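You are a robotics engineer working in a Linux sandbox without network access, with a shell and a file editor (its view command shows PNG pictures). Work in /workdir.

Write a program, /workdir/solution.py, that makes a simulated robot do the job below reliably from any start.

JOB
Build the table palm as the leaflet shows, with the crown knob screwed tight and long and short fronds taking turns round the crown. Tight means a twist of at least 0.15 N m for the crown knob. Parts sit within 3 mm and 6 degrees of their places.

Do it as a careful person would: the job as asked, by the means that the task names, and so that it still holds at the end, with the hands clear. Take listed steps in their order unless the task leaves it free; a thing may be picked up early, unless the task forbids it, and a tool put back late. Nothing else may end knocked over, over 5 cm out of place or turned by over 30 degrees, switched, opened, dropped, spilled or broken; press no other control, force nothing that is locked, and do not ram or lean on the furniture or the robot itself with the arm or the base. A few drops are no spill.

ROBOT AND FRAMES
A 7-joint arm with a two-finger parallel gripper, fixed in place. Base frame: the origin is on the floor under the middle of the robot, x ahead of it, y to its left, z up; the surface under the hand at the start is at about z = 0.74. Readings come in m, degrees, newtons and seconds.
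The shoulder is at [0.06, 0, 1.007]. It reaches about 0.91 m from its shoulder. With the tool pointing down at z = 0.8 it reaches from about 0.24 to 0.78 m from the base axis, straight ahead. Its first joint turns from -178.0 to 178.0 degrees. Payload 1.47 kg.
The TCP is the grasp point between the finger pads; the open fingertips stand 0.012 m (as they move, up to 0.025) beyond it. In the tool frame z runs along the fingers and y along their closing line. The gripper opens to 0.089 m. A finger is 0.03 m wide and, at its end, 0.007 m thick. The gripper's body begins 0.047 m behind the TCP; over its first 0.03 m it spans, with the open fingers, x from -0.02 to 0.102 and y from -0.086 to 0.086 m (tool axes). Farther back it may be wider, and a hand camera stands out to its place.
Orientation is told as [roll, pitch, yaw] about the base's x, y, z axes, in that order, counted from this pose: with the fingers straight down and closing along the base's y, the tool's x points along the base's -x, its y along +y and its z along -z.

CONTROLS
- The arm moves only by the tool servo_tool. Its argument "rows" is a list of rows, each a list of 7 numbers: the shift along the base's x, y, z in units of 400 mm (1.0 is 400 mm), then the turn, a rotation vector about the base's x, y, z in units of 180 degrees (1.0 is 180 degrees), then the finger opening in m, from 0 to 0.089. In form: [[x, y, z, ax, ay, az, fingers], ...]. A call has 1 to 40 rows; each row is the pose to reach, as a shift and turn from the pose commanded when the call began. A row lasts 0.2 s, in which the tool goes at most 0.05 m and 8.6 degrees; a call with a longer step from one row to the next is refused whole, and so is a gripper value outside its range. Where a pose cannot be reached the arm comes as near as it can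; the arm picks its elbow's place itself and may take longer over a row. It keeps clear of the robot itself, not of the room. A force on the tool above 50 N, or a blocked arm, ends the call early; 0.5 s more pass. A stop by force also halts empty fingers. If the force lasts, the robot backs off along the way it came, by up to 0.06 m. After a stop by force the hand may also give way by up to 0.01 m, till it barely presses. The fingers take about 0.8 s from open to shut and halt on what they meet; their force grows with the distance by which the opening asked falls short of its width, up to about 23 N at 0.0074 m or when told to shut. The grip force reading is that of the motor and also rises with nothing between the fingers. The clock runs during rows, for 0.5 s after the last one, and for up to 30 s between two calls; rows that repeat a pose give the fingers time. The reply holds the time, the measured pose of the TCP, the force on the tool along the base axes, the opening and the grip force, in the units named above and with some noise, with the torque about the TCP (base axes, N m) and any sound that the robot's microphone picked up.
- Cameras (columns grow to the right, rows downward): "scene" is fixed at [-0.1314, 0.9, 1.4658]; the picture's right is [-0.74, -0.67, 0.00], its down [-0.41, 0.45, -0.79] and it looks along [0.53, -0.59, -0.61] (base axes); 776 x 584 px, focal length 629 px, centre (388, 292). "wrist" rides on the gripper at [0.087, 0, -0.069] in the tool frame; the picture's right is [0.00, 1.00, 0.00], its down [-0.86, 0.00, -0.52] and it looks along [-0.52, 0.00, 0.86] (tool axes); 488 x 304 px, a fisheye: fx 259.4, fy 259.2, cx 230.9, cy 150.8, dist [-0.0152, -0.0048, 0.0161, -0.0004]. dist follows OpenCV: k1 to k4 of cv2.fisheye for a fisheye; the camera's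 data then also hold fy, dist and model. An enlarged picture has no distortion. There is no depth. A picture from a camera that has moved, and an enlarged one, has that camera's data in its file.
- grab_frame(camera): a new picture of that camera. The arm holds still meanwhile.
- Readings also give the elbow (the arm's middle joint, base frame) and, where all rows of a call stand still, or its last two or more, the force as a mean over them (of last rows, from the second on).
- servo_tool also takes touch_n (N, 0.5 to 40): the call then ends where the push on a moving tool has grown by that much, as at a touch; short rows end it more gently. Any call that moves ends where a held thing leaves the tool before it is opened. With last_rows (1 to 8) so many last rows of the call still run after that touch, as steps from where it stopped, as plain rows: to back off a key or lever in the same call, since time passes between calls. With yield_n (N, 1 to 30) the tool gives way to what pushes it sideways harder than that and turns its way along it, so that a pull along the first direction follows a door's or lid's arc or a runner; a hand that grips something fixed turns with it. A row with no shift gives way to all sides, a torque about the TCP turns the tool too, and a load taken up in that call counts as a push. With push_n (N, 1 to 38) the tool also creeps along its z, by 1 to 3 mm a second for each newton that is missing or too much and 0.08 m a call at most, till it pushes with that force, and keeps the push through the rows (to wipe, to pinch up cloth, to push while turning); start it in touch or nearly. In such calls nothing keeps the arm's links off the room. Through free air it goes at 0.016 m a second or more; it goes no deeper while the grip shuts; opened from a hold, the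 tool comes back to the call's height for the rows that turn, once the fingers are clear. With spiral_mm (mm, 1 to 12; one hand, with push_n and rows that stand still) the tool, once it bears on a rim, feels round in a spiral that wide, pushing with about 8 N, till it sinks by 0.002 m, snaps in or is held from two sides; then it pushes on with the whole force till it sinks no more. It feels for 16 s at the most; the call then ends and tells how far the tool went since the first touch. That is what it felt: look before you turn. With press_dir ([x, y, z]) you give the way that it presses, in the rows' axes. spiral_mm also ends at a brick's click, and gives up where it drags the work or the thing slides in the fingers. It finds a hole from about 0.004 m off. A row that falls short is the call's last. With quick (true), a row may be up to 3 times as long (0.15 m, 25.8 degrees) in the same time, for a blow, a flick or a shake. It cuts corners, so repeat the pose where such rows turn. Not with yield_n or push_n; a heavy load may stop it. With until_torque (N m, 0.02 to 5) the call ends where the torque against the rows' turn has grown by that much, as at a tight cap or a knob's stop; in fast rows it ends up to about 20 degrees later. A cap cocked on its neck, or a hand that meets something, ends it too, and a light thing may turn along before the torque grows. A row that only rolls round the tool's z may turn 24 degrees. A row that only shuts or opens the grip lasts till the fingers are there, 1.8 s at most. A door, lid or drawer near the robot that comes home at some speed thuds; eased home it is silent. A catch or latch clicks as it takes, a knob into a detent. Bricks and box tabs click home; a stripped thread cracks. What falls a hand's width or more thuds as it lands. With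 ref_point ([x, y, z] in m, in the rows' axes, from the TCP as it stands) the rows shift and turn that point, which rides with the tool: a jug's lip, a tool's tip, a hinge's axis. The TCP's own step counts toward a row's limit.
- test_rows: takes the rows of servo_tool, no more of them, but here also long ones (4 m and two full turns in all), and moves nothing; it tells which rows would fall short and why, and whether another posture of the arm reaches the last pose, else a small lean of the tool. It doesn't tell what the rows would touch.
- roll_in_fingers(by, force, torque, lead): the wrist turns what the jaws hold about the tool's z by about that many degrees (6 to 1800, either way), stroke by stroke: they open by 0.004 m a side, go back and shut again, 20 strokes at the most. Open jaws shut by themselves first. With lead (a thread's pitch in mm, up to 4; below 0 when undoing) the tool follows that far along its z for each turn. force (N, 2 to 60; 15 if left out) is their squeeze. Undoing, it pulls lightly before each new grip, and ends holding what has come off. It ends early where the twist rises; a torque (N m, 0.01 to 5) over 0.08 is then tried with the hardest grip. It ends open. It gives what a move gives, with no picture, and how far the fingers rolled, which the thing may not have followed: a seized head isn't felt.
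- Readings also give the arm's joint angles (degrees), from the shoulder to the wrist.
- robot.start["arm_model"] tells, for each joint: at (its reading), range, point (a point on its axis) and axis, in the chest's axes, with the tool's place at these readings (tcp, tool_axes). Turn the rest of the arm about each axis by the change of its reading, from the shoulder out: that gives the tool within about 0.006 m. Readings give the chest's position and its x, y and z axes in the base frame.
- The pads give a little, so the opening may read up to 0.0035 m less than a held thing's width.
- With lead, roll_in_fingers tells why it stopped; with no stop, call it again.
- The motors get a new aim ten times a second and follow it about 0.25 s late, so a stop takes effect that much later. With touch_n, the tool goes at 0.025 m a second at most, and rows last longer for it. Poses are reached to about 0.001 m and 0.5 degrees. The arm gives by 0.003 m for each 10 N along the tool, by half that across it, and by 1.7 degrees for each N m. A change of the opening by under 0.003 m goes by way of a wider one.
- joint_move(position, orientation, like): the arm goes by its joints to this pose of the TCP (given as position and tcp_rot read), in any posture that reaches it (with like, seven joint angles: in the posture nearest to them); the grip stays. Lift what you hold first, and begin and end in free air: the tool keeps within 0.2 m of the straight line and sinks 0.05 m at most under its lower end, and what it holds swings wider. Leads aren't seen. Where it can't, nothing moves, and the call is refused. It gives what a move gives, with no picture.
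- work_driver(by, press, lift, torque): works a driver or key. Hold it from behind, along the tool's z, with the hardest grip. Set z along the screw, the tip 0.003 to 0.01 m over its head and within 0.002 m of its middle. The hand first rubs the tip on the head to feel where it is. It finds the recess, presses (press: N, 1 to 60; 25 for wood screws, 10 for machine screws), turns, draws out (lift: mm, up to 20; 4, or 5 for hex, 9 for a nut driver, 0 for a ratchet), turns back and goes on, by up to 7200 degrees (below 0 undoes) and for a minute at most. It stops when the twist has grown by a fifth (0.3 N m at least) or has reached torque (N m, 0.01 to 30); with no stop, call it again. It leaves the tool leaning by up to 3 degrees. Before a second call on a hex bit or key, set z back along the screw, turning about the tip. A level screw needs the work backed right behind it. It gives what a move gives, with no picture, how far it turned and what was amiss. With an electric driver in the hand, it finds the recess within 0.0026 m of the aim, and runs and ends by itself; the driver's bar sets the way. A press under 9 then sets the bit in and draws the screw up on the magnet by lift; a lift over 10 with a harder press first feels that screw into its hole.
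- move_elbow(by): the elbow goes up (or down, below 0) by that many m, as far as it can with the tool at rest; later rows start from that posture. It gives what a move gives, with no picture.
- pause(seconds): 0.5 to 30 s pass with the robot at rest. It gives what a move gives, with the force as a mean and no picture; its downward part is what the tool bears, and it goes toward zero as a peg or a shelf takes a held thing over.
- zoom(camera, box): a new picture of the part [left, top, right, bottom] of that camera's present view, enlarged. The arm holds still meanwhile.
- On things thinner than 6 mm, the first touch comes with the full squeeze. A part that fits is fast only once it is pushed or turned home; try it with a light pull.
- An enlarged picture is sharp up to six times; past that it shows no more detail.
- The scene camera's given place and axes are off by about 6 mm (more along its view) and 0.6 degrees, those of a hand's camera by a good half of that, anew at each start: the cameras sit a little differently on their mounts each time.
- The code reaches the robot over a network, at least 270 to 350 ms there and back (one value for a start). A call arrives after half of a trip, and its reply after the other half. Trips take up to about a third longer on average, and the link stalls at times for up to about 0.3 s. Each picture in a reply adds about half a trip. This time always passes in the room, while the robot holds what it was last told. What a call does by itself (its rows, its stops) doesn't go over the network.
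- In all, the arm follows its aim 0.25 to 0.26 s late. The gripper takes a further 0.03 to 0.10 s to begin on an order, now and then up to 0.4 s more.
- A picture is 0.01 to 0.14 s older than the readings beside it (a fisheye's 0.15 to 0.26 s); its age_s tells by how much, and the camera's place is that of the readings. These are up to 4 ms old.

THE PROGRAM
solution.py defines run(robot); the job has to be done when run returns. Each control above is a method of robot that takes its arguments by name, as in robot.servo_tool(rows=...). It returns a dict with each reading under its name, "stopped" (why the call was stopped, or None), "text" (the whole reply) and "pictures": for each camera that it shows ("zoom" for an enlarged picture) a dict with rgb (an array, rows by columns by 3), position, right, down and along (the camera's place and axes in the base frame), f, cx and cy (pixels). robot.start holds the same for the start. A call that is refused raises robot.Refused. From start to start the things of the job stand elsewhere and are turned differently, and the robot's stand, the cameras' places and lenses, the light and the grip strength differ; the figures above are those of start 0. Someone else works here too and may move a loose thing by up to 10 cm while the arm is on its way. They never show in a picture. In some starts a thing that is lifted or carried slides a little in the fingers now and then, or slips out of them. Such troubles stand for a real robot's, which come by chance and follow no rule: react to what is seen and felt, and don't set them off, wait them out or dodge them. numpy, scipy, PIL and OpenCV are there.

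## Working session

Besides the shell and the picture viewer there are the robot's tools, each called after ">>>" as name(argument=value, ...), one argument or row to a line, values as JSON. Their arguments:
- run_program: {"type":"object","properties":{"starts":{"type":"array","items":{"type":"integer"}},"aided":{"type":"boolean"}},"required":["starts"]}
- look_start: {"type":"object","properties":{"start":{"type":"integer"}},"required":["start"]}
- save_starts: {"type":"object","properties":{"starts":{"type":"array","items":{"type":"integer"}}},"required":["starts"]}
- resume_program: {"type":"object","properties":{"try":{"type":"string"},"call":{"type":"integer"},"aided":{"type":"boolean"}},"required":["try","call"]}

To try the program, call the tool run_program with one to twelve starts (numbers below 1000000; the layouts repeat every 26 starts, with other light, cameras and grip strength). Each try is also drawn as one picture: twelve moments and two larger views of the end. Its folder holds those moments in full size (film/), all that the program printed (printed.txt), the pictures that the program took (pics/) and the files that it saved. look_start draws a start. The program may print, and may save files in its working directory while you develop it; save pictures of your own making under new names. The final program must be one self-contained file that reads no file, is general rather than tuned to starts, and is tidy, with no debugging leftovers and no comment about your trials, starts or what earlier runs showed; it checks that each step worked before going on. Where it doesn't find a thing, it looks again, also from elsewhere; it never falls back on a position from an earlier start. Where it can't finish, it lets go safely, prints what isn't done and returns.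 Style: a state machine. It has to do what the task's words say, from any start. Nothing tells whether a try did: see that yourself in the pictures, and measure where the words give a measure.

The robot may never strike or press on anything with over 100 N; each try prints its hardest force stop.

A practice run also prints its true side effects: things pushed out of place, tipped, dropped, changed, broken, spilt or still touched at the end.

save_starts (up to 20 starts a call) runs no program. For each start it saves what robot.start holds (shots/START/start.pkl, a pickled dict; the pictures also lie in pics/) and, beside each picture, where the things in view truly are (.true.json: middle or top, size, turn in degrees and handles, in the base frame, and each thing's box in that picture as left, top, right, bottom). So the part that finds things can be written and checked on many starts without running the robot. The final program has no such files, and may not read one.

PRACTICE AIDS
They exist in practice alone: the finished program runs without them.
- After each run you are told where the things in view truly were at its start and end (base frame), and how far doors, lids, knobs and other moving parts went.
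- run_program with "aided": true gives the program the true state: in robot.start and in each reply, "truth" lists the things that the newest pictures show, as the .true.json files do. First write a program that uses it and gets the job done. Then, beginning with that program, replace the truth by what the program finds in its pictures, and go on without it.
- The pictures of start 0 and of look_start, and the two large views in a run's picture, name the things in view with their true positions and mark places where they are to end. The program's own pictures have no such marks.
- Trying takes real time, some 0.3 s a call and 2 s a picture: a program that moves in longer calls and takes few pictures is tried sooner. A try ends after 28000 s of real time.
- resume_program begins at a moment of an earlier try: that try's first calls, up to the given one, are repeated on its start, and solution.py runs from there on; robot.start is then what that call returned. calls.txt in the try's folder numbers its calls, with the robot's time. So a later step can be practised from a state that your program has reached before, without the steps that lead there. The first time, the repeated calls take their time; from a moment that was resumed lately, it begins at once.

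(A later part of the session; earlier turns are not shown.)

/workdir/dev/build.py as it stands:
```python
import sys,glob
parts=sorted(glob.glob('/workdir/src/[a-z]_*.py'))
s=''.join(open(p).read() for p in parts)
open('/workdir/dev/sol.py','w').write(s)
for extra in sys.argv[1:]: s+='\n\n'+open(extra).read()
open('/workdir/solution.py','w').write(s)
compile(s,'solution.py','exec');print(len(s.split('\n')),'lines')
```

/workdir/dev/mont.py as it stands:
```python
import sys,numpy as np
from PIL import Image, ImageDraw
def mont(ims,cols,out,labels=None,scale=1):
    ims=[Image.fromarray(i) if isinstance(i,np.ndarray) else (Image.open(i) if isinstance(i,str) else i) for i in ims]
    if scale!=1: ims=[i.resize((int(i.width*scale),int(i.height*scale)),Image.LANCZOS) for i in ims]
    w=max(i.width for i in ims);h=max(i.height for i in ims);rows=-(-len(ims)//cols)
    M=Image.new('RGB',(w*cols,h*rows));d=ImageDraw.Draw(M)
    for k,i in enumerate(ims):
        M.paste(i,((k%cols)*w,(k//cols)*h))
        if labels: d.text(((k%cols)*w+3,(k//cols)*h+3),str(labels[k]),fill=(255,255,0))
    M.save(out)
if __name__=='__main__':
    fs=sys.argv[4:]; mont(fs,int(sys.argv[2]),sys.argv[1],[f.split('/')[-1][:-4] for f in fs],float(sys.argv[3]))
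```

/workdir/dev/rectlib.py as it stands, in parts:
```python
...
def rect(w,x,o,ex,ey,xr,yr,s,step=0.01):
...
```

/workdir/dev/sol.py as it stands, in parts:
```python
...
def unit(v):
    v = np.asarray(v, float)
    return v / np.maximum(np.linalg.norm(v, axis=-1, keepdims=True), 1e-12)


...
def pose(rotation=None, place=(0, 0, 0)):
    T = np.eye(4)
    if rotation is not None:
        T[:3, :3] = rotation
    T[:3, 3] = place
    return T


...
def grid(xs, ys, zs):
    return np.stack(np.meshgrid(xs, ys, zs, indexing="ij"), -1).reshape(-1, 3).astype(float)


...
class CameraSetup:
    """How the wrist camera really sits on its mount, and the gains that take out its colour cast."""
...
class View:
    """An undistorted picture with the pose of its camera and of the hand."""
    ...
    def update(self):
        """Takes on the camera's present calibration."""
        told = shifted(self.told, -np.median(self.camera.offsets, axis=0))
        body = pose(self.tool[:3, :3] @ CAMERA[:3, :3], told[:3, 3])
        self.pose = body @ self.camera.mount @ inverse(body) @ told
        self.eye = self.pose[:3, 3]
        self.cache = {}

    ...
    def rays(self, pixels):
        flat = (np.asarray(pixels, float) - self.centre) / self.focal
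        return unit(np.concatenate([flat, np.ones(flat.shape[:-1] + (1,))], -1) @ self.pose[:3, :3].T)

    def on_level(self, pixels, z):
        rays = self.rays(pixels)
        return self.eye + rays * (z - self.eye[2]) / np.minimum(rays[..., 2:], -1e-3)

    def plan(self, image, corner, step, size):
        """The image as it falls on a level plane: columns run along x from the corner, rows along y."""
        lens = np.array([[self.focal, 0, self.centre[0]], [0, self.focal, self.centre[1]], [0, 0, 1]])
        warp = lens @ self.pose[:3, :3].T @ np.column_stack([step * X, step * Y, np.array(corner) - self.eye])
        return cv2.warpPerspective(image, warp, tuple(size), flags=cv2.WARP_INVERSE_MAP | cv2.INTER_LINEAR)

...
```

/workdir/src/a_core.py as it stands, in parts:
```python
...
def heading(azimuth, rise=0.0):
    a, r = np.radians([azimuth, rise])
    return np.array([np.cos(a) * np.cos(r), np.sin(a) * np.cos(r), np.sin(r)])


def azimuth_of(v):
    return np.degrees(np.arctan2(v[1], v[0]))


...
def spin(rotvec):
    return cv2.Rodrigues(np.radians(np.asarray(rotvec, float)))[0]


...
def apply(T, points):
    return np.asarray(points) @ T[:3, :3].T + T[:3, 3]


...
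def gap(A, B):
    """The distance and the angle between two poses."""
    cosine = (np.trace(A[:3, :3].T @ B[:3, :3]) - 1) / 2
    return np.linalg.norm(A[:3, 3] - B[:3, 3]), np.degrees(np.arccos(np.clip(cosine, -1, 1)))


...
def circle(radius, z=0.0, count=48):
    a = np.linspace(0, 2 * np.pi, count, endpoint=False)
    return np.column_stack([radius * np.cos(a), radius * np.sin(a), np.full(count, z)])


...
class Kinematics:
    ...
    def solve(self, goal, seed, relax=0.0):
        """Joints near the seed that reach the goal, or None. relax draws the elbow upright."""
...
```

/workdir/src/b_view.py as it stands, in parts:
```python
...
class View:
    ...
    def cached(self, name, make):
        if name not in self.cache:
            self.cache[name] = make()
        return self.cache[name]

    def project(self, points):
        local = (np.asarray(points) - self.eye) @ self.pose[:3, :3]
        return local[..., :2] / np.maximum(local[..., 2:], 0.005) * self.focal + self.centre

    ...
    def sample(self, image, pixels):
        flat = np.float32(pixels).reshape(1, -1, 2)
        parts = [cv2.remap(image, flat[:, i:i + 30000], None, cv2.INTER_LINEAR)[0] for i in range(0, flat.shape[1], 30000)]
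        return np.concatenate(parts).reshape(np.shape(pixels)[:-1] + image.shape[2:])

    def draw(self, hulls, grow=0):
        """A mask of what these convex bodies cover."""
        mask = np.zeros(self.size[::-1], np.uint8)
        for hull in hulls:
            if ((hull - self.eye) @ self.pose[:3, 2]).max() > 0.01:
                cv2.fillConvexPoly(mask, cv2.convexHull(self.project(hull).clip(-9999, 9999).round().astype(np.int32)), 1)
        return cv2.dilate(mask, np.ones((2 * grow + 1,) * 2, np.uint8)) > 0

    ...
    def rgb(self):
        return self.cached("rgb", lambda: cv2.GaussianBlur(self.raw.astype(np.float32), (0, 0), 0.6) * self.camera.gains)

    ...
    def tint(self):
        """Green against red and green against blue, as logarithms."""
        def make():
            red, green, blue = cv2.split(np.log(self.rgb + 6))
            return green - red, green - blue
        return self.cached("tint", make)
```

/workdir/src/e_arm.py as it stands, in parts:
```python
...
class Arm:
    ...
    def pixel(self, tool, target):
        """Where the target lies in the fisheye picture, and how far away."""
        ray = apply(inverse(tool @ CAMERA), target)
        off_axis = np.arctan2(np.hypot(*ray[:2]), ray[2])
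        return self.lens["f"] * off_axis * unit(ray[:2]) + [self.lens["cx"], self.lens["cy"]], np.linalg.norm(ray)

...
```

```bash
cd /workdir; cat > dev/off.py <<'E'
import sys;sys.path.insert(0,'/workdir/dev')
from sol import *
import pickle,time,json,glob
from mont import mont
np.set_printoptions(precision=4,suppress=True,linewidth=200)
def old(s):
    D=pickle.load(open(f'/workdir/runs/009_start{s}/log.pkl','rb'));cam=CameraSetup();V=[]
    for e in D['log']:
        if e['cam']=='wrist':
            v=View(e['pic'],cam,pose(e['R'],e['p']),e['opening']);v.tag=e['tag'];V.append(v)
    for v in V: v.update()
    return V,D,cam
E
cat > dev/t3.py <<'E'
from off import *
ims=[]
for s in (2,4,9,11):
    V,D,cam=old(s);S=[v for v in V if v.tag=='survey']
    c=(0.1,-0.65,0.744);size=(450,750);acc=np.zeros((750,450,3));W=np.zeros((750,450))
    for v in S:
        w=v.plan(v.free,c,0.002,size);g=grid(np.arange(450)*0.002+c[0],np.arange(750)*0.002+c[1],[0]).reshape(450,750,3).transpose(1,0,2)
        w=w*np.exp(-np.linalg.norm(g[...,:2]-v.eye[:2],axis=2)*60);acc+=v.plan(v.rgb,c,0.002,size)*w[...,None];W+=w
    im=(acc/(W[...,None]+1e-30)).clip(0,255).astype(np.uint8);im[::50,::5]=255;im[::5,::50]=255;ims.append(im[::-1])
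mont(ims,4,'pics/t.png',[2,4,9,11])
V,D,cam=old(2)
a=V[2].on_level([329,117],0.74);b=V[3].on_level([296,278],0.74);print(a,b,np.linalg.norm(a-b),V[4].on_level([240,128],0.74))
# side edge direction from two views of the right edge
n1=np.cross(*V[3].rays([[296,278],[432,0]]));n2=np.cross(*V[4].rays([[240,128],[273,0]]));d=unit(np.cross(n1,n2));print(d,unit(np.cross(n1,a-b)),unit(np.cross(n2,a-b)))
st=pickle.load(open('shots/0/start.pkl','rb'));p=st['pictures']['scene'];R=np.array([p['right'],p['down'],p['along']]).T
ray=lambda u,v:unit(R@[(u-p['cx'])/p['f'],(v-p['cy'])/p['f'],1]);C=p['position']
lv=lambda u,v:C+ray(u,v)*(0.74-C[2])/ray(u,v)[2]
print(lv(100,425),lv(283,256),lv(27,376),C,ray(207,141))
E
python dev/t3.py
```

```text
[0.616  0.6387 0.74  ] [0.6456 0.219  0.74  ] 0.4206548666723908 [0.6437 0.2175 0.74  ]
[0.7271 0.0353 0.6856] [-0.6316 -0.0446 -0.774 ] [0.9281 0.0655 0.3666]
[0.6016 0.7253 0.74  ] [0.7414 0.2523 0.74  ] [0.7846 0.7533 0.74  ] [-0.1314  0.9     1.4658] [ 0.7889 -0.473  -0.3923]
```

View /workdir/pics/t.png

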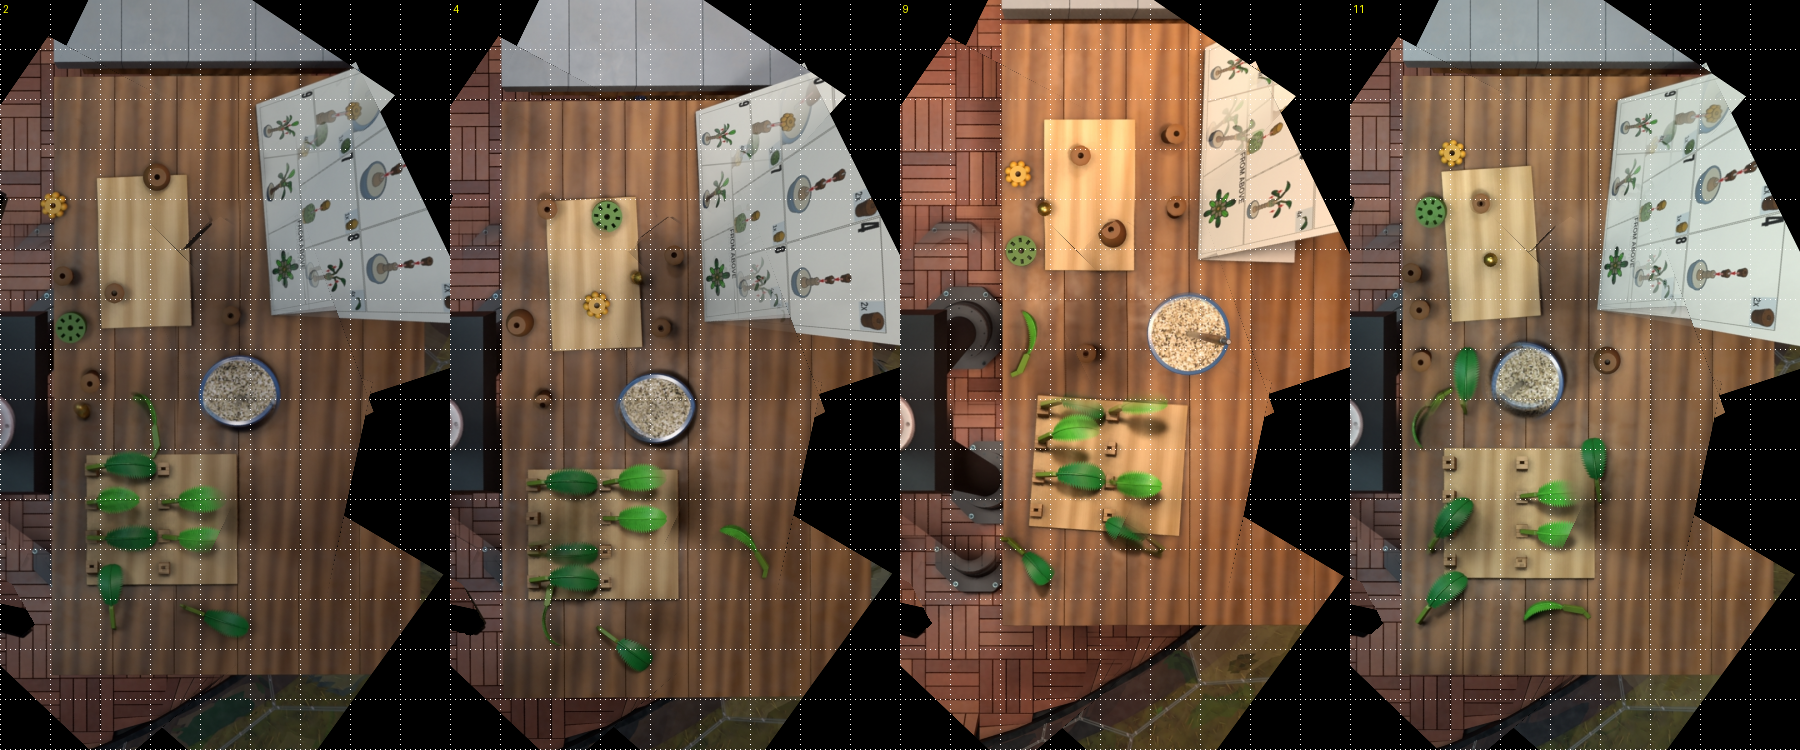

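```bash
cd /workdir; cat > dev/t3.py <<'E'
from off import *
for s,pot in ((2,(0.577,0.068)),(4,(0.442,0.042)),(9,(0.665,0.182)),(11,(0.454,0.095)),(0,(0.567,0.175))):
    if s: V,D,cam=old(s)
    else:
        cam=CameraSetup();V=[]
        for e in pickle.load(open('runs/004_start0/log.pkl','rb')):
            v=View(e['pic'],cam,pose(e['R'],e['p']),e['opening']);v.tag=e['tag'];V.append(v)
    o=[]
    for v in [v for v in V if v.tag=='pot'][:4]:
        c=v.sample(v.rgb,v.project(np.vstack([circle(r,0.778,200) for r in (0.03,0.04,0.05)])+[*pot,0])).mean(0);o.append(np.log(c[1]/c[[0,2]]))
        b=np.median(v.sample(v.rgb,v.project(circle(0.072,0.779,200)+[*pot,0])),axis=0)
    print(s,np.array(o).round(2).tolist(),c,b)
cam.mount=pose(spin([0.354,-0.009,-0.179]),np.array([1.535,3.359,6.173])/1000);cam.offsets=[np.zeros(3)]
ims=[]
for v in V[:4]:
    v.update();ims.append(v.plan(v.raw,(pot[0]-0.085,pot[1]-0.085,0.778),0.00035,(486,486)));print(v.eye-[*pot,0.778])
L=pickle.load(open('runs/006_start0/log.pkl','rb'))
from rectlib import rect
for i in (18,19):
    e=L[i];w=e['pic'];al=e['R'].T@np.array(w['along']);print(al)
    ex=e['R'][:,1] if abs(al[0])>abs(al[1]) else e['R'][:,0]
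    ims.append(rect(w,None,e['p'],ex,-e['R'][:,2],(-0.03,0.03),(-0.05,0.01),0.000125))
L=pickle.load(open('runs/005_start0/log.pkl','rb'));print([(i,e['tag']) for i,e in enumerate(L[:13])])
ims+=[L[0]['pic']['rgb'],L[1]['pic']['rgb']]
mont(ims,4,'pics/t.png')
E
PYTHONPATH=dev python dev/t3.py
```

```text
Traceback (most recent call last):
  File "/workdir/dev/t3.py", line 1, in <module>
    from off import *
  File "/workdir/dev/off.py", line 2, in <module>
    from sol import *
  File "/workdir/dev/sol.py", line 7, in <module>
    import cv2
ModuleNotFoundError: No module named 'cv2'
```

View /workdir/pics/t.png

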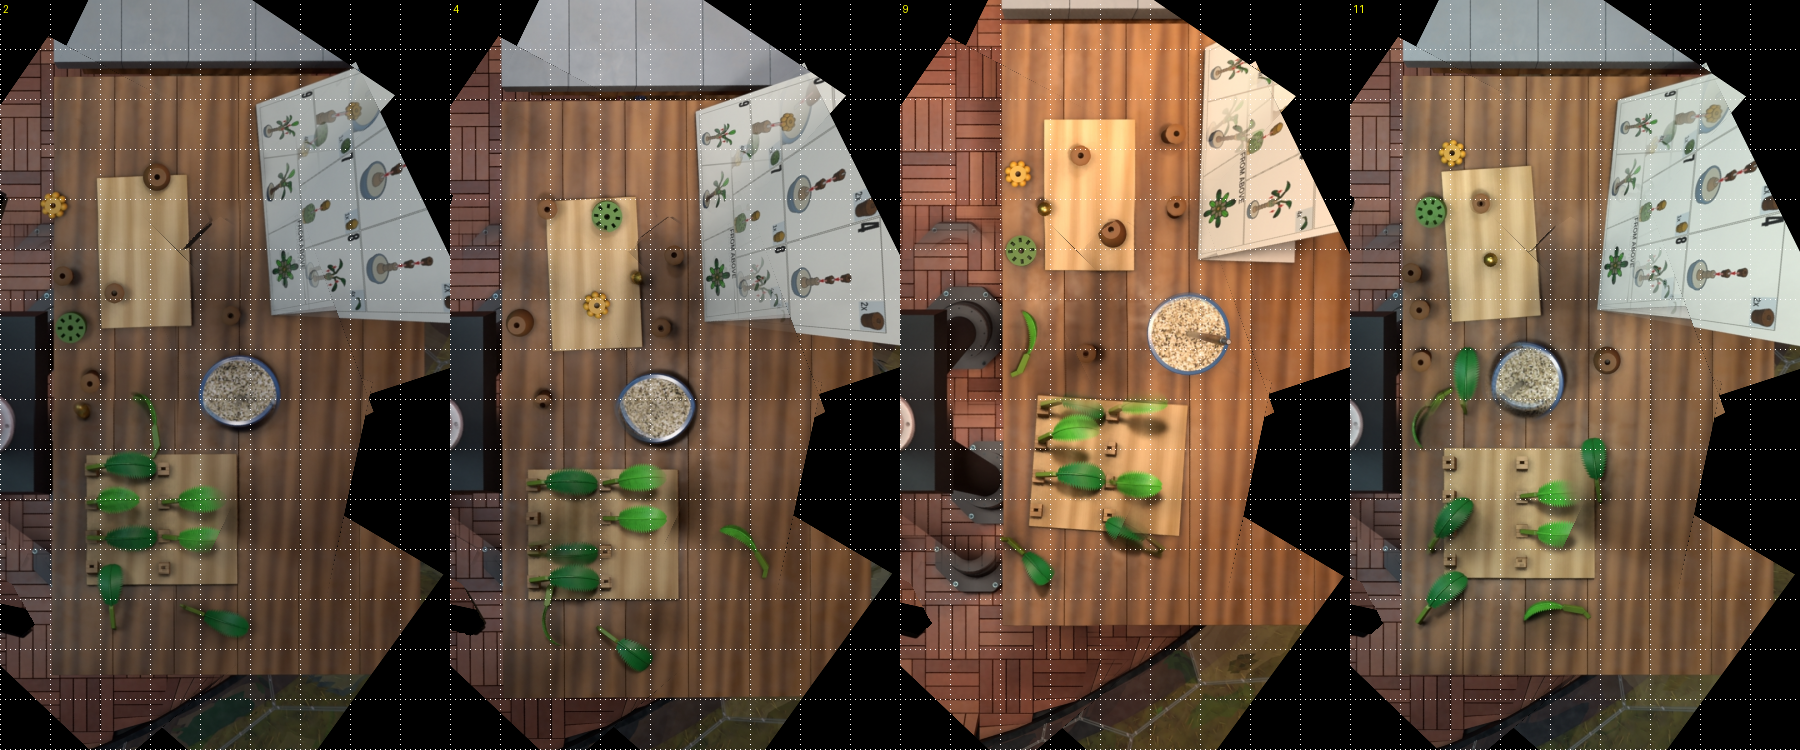

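```bash
cd /workdir; python dev/t3.py
```

```text
2 [[-0.07999999821186066, 0.10999999940395355], [-0.07000000029802322, 0.10000000149011612], [-0.07000000029802322, 0.10999999940395355], [-0.07000000029802322, 0.12999999523162842]] [126.2296 117.2312 102.7154] [ 48.2974  69.3443 107.6188]
4 [[-0.09000000357627869, 0.1599999964237213], [-0.10000000149011612, 0.1599999964237213], [-0.09000000357627869, 0.17000000178813934], [-0.07999999821186066, 0.15000000596046448]] [110.6671 101.7776  87.3639] [ 61.7351  89.8806 129.1357]
9 [[-0.23000000417232513, 0.30000001192092896], [-0.2199999988079071, 0.28999999165534973], [-0.2199999988079071, 0.28999999165534973], [-0.17000000178813934, 0.2800000011920929]] [226.7006 190.8308 144.3797] [101.5223 119.4069 150.2238]
11 [[-0.05999999865889549, 0.1599999964237213], [-0.05000000074505806, 0.17000000178813934], [-0.05000000074505806, 0.17000000178813934], [-0.05000000074505806, 0.17000000178813934]] [174.934  166.9419 140.5888] [ 72.6105 103.0842 143.2917]
0 [[-0.03999999910593033, 0.14000000059604645], [-0.029999999329447746, 0.12999999523162842], [-0.029999999329447746, 0.14000000059604645], [-0.03999999910593033, 0.14000000059604645]] [139.7433 134.1057 116.408 ] [ 44.4812  75.1585 117.6738]
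[-0.0541 -0.0232  0.3134]
[-0.0989  0.0808  0.268 ]
[-0.0194 -0.1266  0.2655]
[0.1002 0.0348 0.3084]
[0.1689 0.775  0.609 ]
[0.1871 0.781  0.5959]
[(0, 'knob'), (1, 'knob'), (2, 'sec'), (3, 'sec'), (4, 'sec'), (5, 'foot'), (6, 'foot'), (7, 'foot'), (8, 'ring'), (9, 'ring'), (10, 'tip'), (11, 'tip'), (12, 'tip')]
```

View /workdir/pics/t.png

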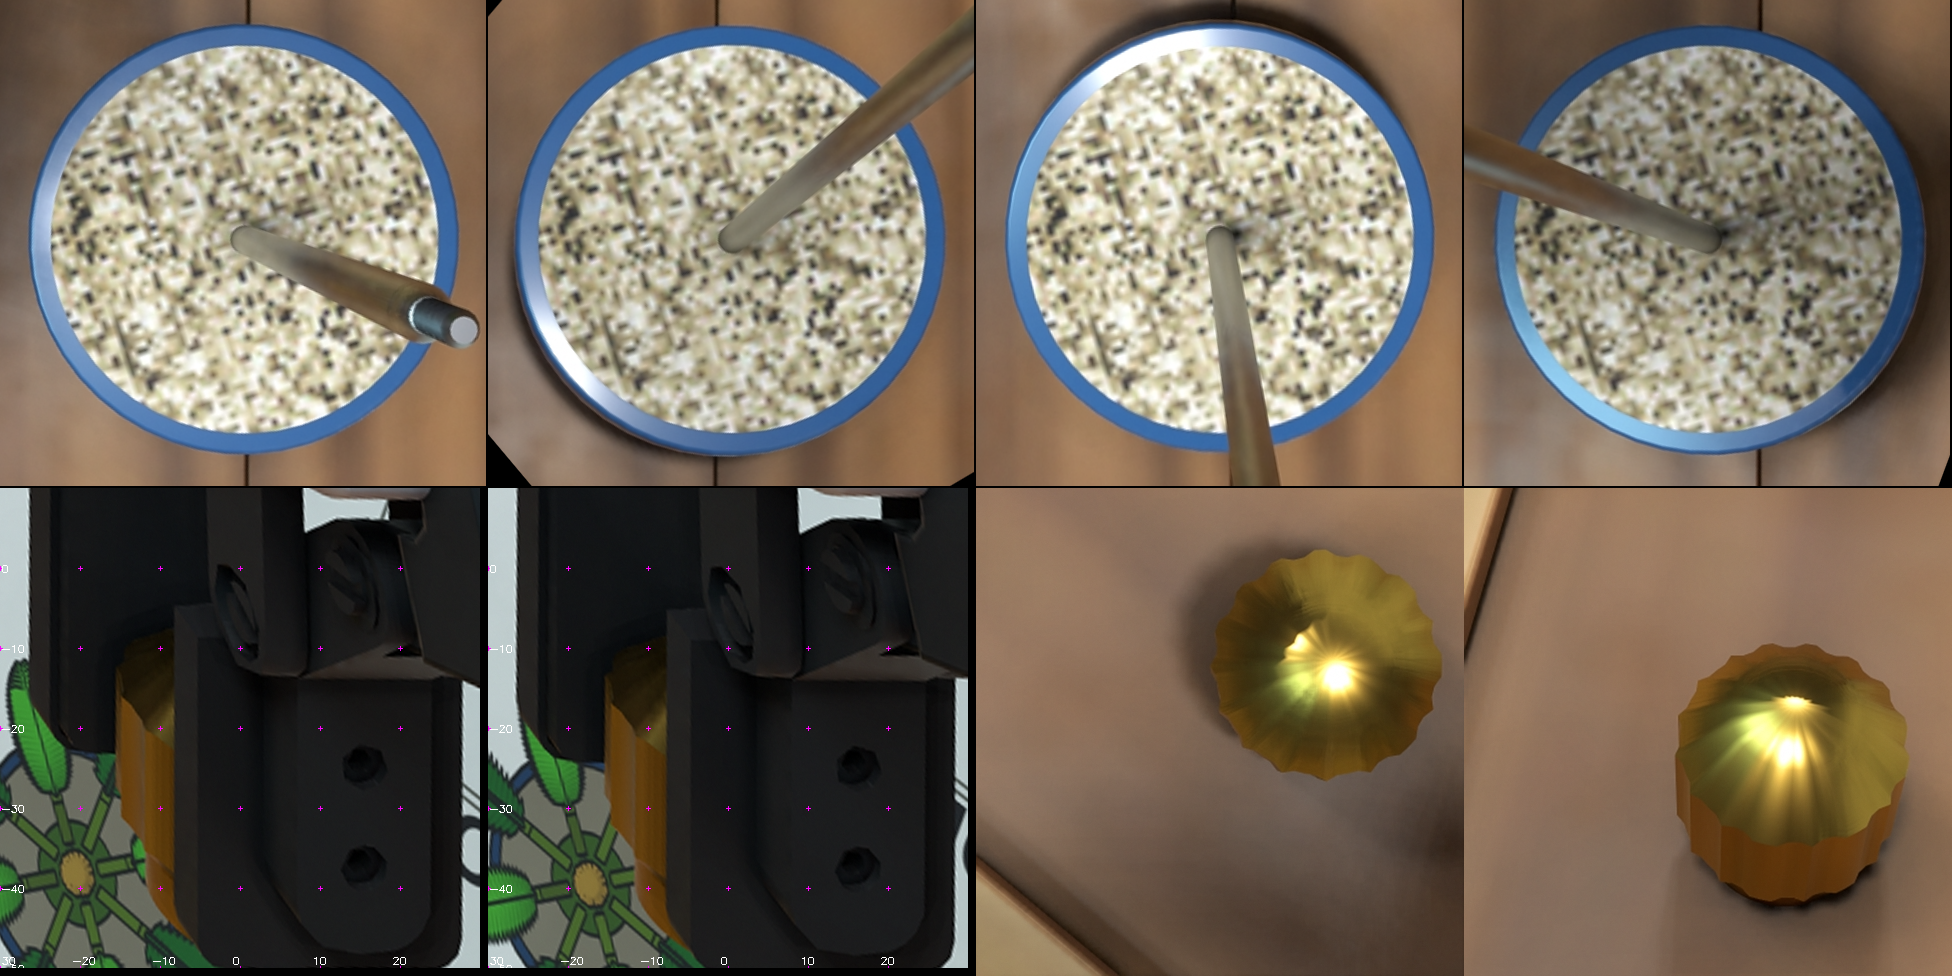

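```bash
cd /workdir; cat > src/c_fit.py <<'E'


# ---------------------------------------------------------------- searching and fitting

class Field:
    """A level grid over part of the table, onto which the pictures are laid."""

    def __init__(self, low, high, step):
        self.low, self.step = np.array(low[:2], float), step
        self.size = np.ceil((np.array(high[:2]) - self.low) / step).astype(int) + 1

    def places(self, z=0.0):
        xs, ys = (self.low[i] + self.step * np.arange(self.size[i]) for i in (0, 1))
        return grid(xs, ys, [z]).reshape(len(xs), len(ys), 3).transpose(1, 0, 2)

    def lay(self, views, evidence, z, least=1.0):
        """The mean, at the height z, of what the views that see a place say about it."""
        total, weight = np.zeros((2, *self.size[::-1]), np.float32)
        for view in views:
            seen = view.plan(view.free, (*self.low, z), self.step, self.size)
            total += seen * view.plan(evidence(view), (*self.low, z), self.step, self.size)
            weight += seen
        return total / np.maximum(weight, least)

    def gather(self, layers, points):
        """For every place the sum of the layers, each read at its point's offset from there."""
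        total = np.zeros(self.size[::-1], np.float32)
        (w, h), offsets = self.size, np.round(np.asarray(points)[:, :2] / self.step).astype(int)
        for layer, (i, j) in zip(layers, offsets):
            if abs(i) < w and abs(j) < h:
                total[max(0, -j):h - max(0, j), max(0, -i):w - max(0, i)] += \
                    layer[max(0, j):h + min(0, j), max(0, i):w + min(0, i)]
        return total

    def search(self, layers, points, yaws):
        """The mean score of a pattern of points at every place, and the yaw that gives it."""
        best = np.full(self.size[::-1], -np.inf, np.float32)
        turned = np.zeros(self.size[::-1], np.float32)
        for yaw in yaws:
            score = self.gather(layers, points @ spin(yaw * Z).T)
            turned[score > best] = yaw
            np.maximum(best, score, out=best)
        return best / len(points), turned

    def peaks(self, score, turned, z, apart, least):
        """The local best scores with their poses, the best first."""
        size = 2 * int(apart / self.step) + 1
        rows, columns = np.nonzero((score >= cv2.dilate(score, np.ones((size, size), np.uint8))) & (score > least))
        found = []
        for j, i in sorted(zip(rows, columns), key=lambda cell: -score[cell]):
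            T = pose(spin((0 if turned is None else turned[j, i]) * Z), [*(self.low + self.step * np.array([i, j])), z])
            if all(gap(T, other)[0] > apart for _, other in found):
                found.append((float(score[j, i]), T))
        return found


SLIDE = np.eye(6)[[0, 1]]
SHIFT = np.eye(6)[[0, 1, 2]]
FLAT = np.eye(6)[[0, 1, 5]]
UPRIGHT = np.eye(6)[[0, 1, 2, 5]]
LEANING = np.eye(6)[[0, 1, 2, 3, 4]]
ANYHOW = np.eye(6)


def nudged(T, change, about=np.zeros(3)):
    """The pose after a shift (mm) and a turn (degrees) about a point of the thing, both in base axes."""
    turn, pivot = spin(change[3:]), apply(T, about)
    return pose(turn @ T[:3, :3], pivot + turn @ (T[:3, 3] - pivot) + change[:3] / 1000)


def loop(points):
    """A closed curve as points with their tangents."""
    return np.hstack([points, unit(np.roll(points, -1, 0) - np.roll(points, 1, 0))])


def rectangle(length, width, z=0.0, count=6):
    corners = np.array([[1, 1, 0], [-1, 1, 0], [-1, -1, 0], [1, -1, 0]]) * [length / 2, width / 2, 0] + z * Z
    return np.array([[*(a + share * (b - a)), *unit(b - a)] for a, b in zip(corners, np.roll(corners, -1, 0))
                     for share in np.linspace(0.15, 0.85, count)])


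def contrast(view):
    return view.cached("contrast", lambda: np.log(view.rgb + 12))


def fit_edges(views, curves, T, freedom, reaches, image=contrast, stiffness=0.01, covers=()):
    """Moves a thing till its curves lie on edges. Returns its pose and the share of points with an edge.

    reaches tells, round by round, how far to each side an edge is sought; covers are bodies in the way.
    """
    start, change = T, np.zeros(len(freedom))
    masks = [np.float32(view.free * ~view.draw(covers, 2)) if len(covers) else view.free for view in views]
    support = 0.0
    for reach in reaches:
        matches, in_sight = [], 0
        for view, mask in zip(views, masks):
            points = apply(T, curves[:, :3])
            pixels = view.project(points)
            along = unit(view.project(points + 0.001 * curves[:, 3:] @ T[:3, :3].T) - pixels)
            normals = along[:, ::-1] * [1, -1]
            scale = view.focal / np.linalg.norm(T[:3, 3] - view.eye)
            half = max(reach * scale, 2.0)
            offsets = np.linspace(-half, half, 2 * int(half * 1.5) + 1)
            spots = pixels[:, None] + offsets[:, None] * normals[:, None]
            step = normals[:, None] * max(0.8, 0.00015 * scale)
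            rise = view.sample(image(view), spots + step) - view.sample(image(view), spots - step)
            strength = np.linalg.norm(rise.reshape(*spots.shape[:2], -1), axis=2)
            peak = (strength * np.exp(-0.5 * (offsets / half) ** 2))[:, 1:-1].argmax(1) + 1
            a, b, c = (strength[np.arange(len(peak)), peak + k] for k in (-1, 0, 1))
            fine = np.clip((a - c) / np.minimum(2 * (a + c - 2 * b), -1e-6), -1, 1)
            seen = view.sample(mask, spots).min(1) > 0.99
            good = seen & (b > 0.035) & (b >= np.maximum(a, c)) & (b > 1.5 * np.median(strength, axis=1))
            found = pixels + (offsets[peak] + fine * (offsets[1] - offsets[0]))[:, None] * normals
            matches.append((view, curves[good, :3], found[good], normals[good] * 1000 / scale, np.minimum(b[good] / 0.15, 1)))
            in_sight += seen.sum()
        if sum(len(match[1]) for match in matches) < 12:
            return T, 0.0

        def misses(x):
            moved = nudged(start, x @ freedom)
            return np.concatenate([((view.project(apply(moved, points)) - found) * normals).sum(1)
                                   for view, points, found, normals, _ in matches])

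        trust = np.concatenate([match[4] for match in matches])
        for _ in range(4):
            miss = misses(change)
            J = np.column_stack([(misses(change + 0.01 * e) - miss) / 0.01 for e in np.eye(len(freedom))])
            weight = trust / (1 + (miss / (250 * reach)) ** 2)
            change = change - np.linalg.solve(J.T @ (J * weight[:, None]) + stiffness * np.eye(len(freedom)),
                                              J.T @ (weight * miss) + stiffness * change)
        T = nudged(start, change @ freedom)
        support = (np.abs(misses(change)) < 500 * reach).sum() / max(in_sight, 0.3 * len(curves))
    return T, support
E
cat > src/d_find.py <<'E'


# ---------------------------------------------------------------- the pot, the leaflet and the boards

WORK_AREA = (0.15, -0.66), (0.92, 0.80)
POT_HEIGHT, POT_RADIUS, GRAVEL_RADIUS = 0.038, 0.076, 0.068
GRAVEL_TINT = np.array([-0.04, 0.14])
SHEET_WIDTH, SHEET_LENGTH, SHEET_SLOPE = 0.42, 0.297, 59.0
BOARD_HEIGHT, PARTS_BOARD, RACK_BOARD = 0.008, (0.18, 0.30), (0.30, 0.26)
HOLDER_SIDE, HOLDER_HEIGHT = 0.024, 0.016
HOLDERS = grid((-0.139, 0.003), (-0.0975, -0.0325, 0.0325, 0.0975), [HOLDER_HEIGHT])


def blueness(view):
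    return view.cached("blueness", lambda: view.tint[0] - view.tint[1])


def find_pot(views, level, low=WORK_AREA[0], high=WORK_AREA[1]):
    """The middle of the gravel, from the newest view that shows the pot's blue rim, or None."""
    field = Field(low, high, 0.002)
    rim, inside = circle(0.072, count=40), circle(0.062, count=40)
    for view in reversed(views):
        blue = field.lay([view], lambda v: np.clip((blueness(v) - 0.05) * 4, 0, 1), level)
        score = field.gather([blue] * 40 + [-blue] * 40, np.vstack([rim, inside])) / 40
        for _, T in field.peaks(score, None, level, 0.1, 0.35)[:1]:
            return T
    return None


def fit_pot(views, T, covers=()):
    T, support = fit_edges(views, loop(circle(GRAVEL_RADIUS, count=120)), T, SLIDE, (0.004, 0.002, 0.001),
                           blueness, covers=covers)
    return T if support > 0.5 else None


def match_gravel(views, centre):
    """Follows patches of gravel through the views: rows of view number, patch number and pixel."""
    step, half, reach = 0.0003, 14, 45
    corner = centre - [250 * step, 250 * step, 0]
    plans = [view.plan(np.float32(view.raw[..., 1]), corner, step, (500, 500)) for view in views]
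    spots = [(i, j) for i in range(70, 440, 30) for j in range(70, 440, 30) if 40 < np.hypot(i - 250, j - 250) < 185]
    rows = []
    for (k, plan), (n, (i, j)) in itertools.product(enumerate(plans), enumerate(spots)):
        patch = plans[0][j - half:j + half + 1, i - half:i + half + 1]
        area = plan[j - half - reach:j + half + reach + 1, i - half - reach:i + half + reach + 1]
        score = cv2.matchTemplate(area, patch, cv2.TM_CCOEFF_NORMED)
        _, best, _, (a, b) = cv2.minMaxLoc(score)
        if best > 0.8 and 0 < min(a, b) and max(a, b) < 2 * reach:
            fine = [(before - after) / (2 * (before + after - 2 * best))
                    for before, after in (score[b, [a - 1, a + 1]], score[[b - 1, b + 1], a])]
            place = corner + step * np.r_[np.add([i + a - reach, j + b - reach], fine), 0]
            rows.append((k, n, *views[k].project(place)))
    return np.array(rows)


def calibrate(camera, views, centre):
    """Sets the camera's mount so that all views agree on the gravel. Returns the gravel's height, or None."""
    rows = match_gravel(views, centre)
    which, patch = rows[:, 0].astype(int), np.unique(rows[:, 1], return_inverse=True)[1]
    if (np.bincount(which) > 30).sum() < 6:
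        return None

    def misses(x):
        camera.mount = pose(spin(x[3:6]), x[:3] / 1000)
        places = np.zeros((len(rows), 2))
        for k, view in enumerate(views):
            view.update()
            places[which == k] = view.on_level(rows[which == k, 2:], centre[2] + x[6] / 1000)[:, :2]
        mean = np.column_stack([np.bincount(patch, places[:, i]) / np.bincount(patch) for i in (0, 1)])
        return np.r_[((places - mean[patch]) * 30 / mean.std(0).mean()).ravel(), 0.05 * x[:3]]

    fit = least_squares(misses, np.zeros(7), loss="soft_l1", f_scale=0.15)
    if np.median(np.abs(misses(fit.x))) > 0.25:
        camera.mount = np.eye(4)
        return None
    gravel = np.vstack([circle(radius, count=200) for radius in (0.03, 0.04, 0.05)]) + centre
    red, green, blue = np.median([view.sample(np.float32(view.raw), view.project(gravel)).mean(0) for view in views], 0)
    camera.gains = np.float32([green / red, 1, green / blue]) * np.exp(-np.insert(GRAVEL_TINT, 1, 0)).astype(np.float32)
    return centre[2] + fit.x[6] / 1000


def sheet_points(ups, acrosses):
    return np.array([up * heading(0, SHEET_SLOPE) + across * Y for up in ups for across in acrosses])


def find_leaflet(views, table):
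    """The pose of the middle of the leaflet's lower edge, x pointing behind it, or None."""
    def paper(view):
        a, b = view.tint
        return view.cached("paper", lambda: np.float32((np.abs(a - 0.03) < 0.11) & (np.abs(b) < 0.13) & (view.rgb[..., 1] > 45)))

    field, edge = Field((0.1, -0.8), (1.2, 1.0), 0.006), SHEET_WIDTH / 2
    ups = (0.008, 0.05, 0.10, 0.15)
    on = np.vstack([sheet_points(ups[:1], np.linspace(0.008 - edge, edge - 0.008, 16)),
                    sheet_points(ups[1:], np.linspace(0.008 - edge, edge - 0.008, 5))])
    off = np.vstack([grid([-0.008], np.linspace(-edge, edge, 16), [0]), sheet_points(ups, (-edge - 0.01, edge + 0.01))])
    levels = {z: field.lay(views, paper, table + z) for z in set(on[:, 2]) | set(off[:, 2])}
    layers = [levels[z] for z in on[:, 2]] + [-levels[z] for z in off[:, 2]]
    score, turned = field.search(layers, np.vstack([on, off]), range(-180, 180, 2))
    found = field.peaks(score, turned, table, 0.3, 0.25)
    return found[0][1] if found else None


def find_board(views, table, size, holders=()):
    """The pose of the middle of a light board's top, or None."""
    def lightness(view):
        return view.cached("lightness", lambda: contrast(view)[..., 1] * np.float32(view.tint[0] < 0.1)
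                           + np.float32(view.tint[0] >= 0.1) * np.median(contrast(view)[..., 1]))

    top, field = table + BOARD_HEIGHT, Field(*WORK_AREA, 0.003)
    light = cv2.GaussianBlur(field.lay(views, lightness, top, 1e-3), (0, 0), 1)
    slope = [np.clip(cv2.Sobel(light, cv2.CV_32F, *order) / 0.5, -1, 1) for order in ((1, 0), (0, 1))]
    outline = rectangle(*size, count=10)
    best = (0.3, None)
    for yaw in range(-90, 90, 2):
        turn = spin(yaw * Z)
        inward = [slope[0] * n[0] + slope[1] * n[1] for n in np.cross(Z, outline[::10, 3:]) @ turn.T]
        score = field.gather([side for side in inward for _ in range(10)], outline[:, :3] @ turn.T) / len(outline)
        j, i = np.unravel_index(score.argmax(), score.shape)
        if score[j, i] > best[0]:
            best = score[j, i], pose(turn, [*(field.low + field.step * np.array([i, j])), top])
    if best[1] is None:
        return None
    T = fit_edges(views, rectangle(*size, count=20), best[1], FLAT, (0.005, 0.003, 0.002), lightness)[0]
    if len(holders):
        def brightness(candidate):
            spots = apply(candidate, holders)
            return sum((view.sample(lightness(view), view.project(spots)) * view.sample(view.free, view.project(spots))).sum()
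                       / max(view.sample(view.free, view.project(spots)).sum(), 1) for view in views)
        T = min((T, T @ pose(spin(180 * Z))), key=brightness)
    return T
E
python dev/build.py; cat > dev/t3.py <<'E'
from off import *
for s in (2,4,9,11):
    V,D,cam=old(s);S=[v for v in V if v.tag=='survey']
    t=time.time();P=find_pot(S,0.778);PV=[v for v in V if v.tag=='pot'];P2=find_pot(PV,0.778);z=calibrate(cam,PV,P2[:3,3])
    if z is None: z=0.778;print('nocal')
    if s==9: cam.gains=np.float32([np.exp(-0.18),1,np.exp(0.15)])
    for v in V: v.update()
    P3=fit_pot(PV,P2);print(s,P[:3,3],None if P3 is None else P3[:3,3],z,cam.mount[:3,3]*1000,cam.gains,round(time.time()-t,1))
    t=time.time();L=find_leaflet(S,0.74);print('  leaflet',L[:2,3],azimuth_of(L[:3,0]),round(time.time()-t,1))
    for size,h in ((PARTS_BOARD,()),(RACK_BOARD,HOLDERS)):
        t=time.time();L=find_board(S,0.74,size,h);print('  board',L[:2,3],azimuth_of(L[:3,0]),round(time.time()-t,1))
E
python dev/t3.py
```

```text
816 lines
nocal
2 [0.578 0.06  0.778] None 0.778 [0. 0. 0.] [1. 1. 1.] 0.8
  leaflet [0.628 0.43 ] 4.0 1.3
  board [0.3874 0.3435] 2.0839605522725715 1.7
  board [ 0.422  -0.1906] 0.4392363697352913 1.5
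nocal
4 [0.512 0.03  0.778] None 0.778 [0. 0. 0.] [1. 1. 1.] 0.6
  leaflet [0.604 0.418] 2.0 1.2
  board [0.3875 0.3016] 3.0153027711359144 1.6
  board [ 0.4066 -0.2199] 0.28966534722959214 1.5
nocal
9 [0.67  0.182 0.778] None 0.778 [0. 0. 0.] [0.8353 1.     1.1618] 0.8
  leaflet [0.7   0.532] 0.0 1.1
  board [0.4773 0.4588] 0.13779168315215076 1.6
  board [ 0.5157 -0.0818] -3.770249003853708 1.5
nocal
11 [0.454 0.088 0.778] None 0.778 [0. 0. 0.] [1. 1. 1.] 0.4
  leaflet [0.616 0.442] -6.000000000000001 1.0
  board [0.3821 0.3618] 4.029886381909902 1.3
  board [ 0.4382 -0.178 ] 0.0028567742562858097 1.1
```

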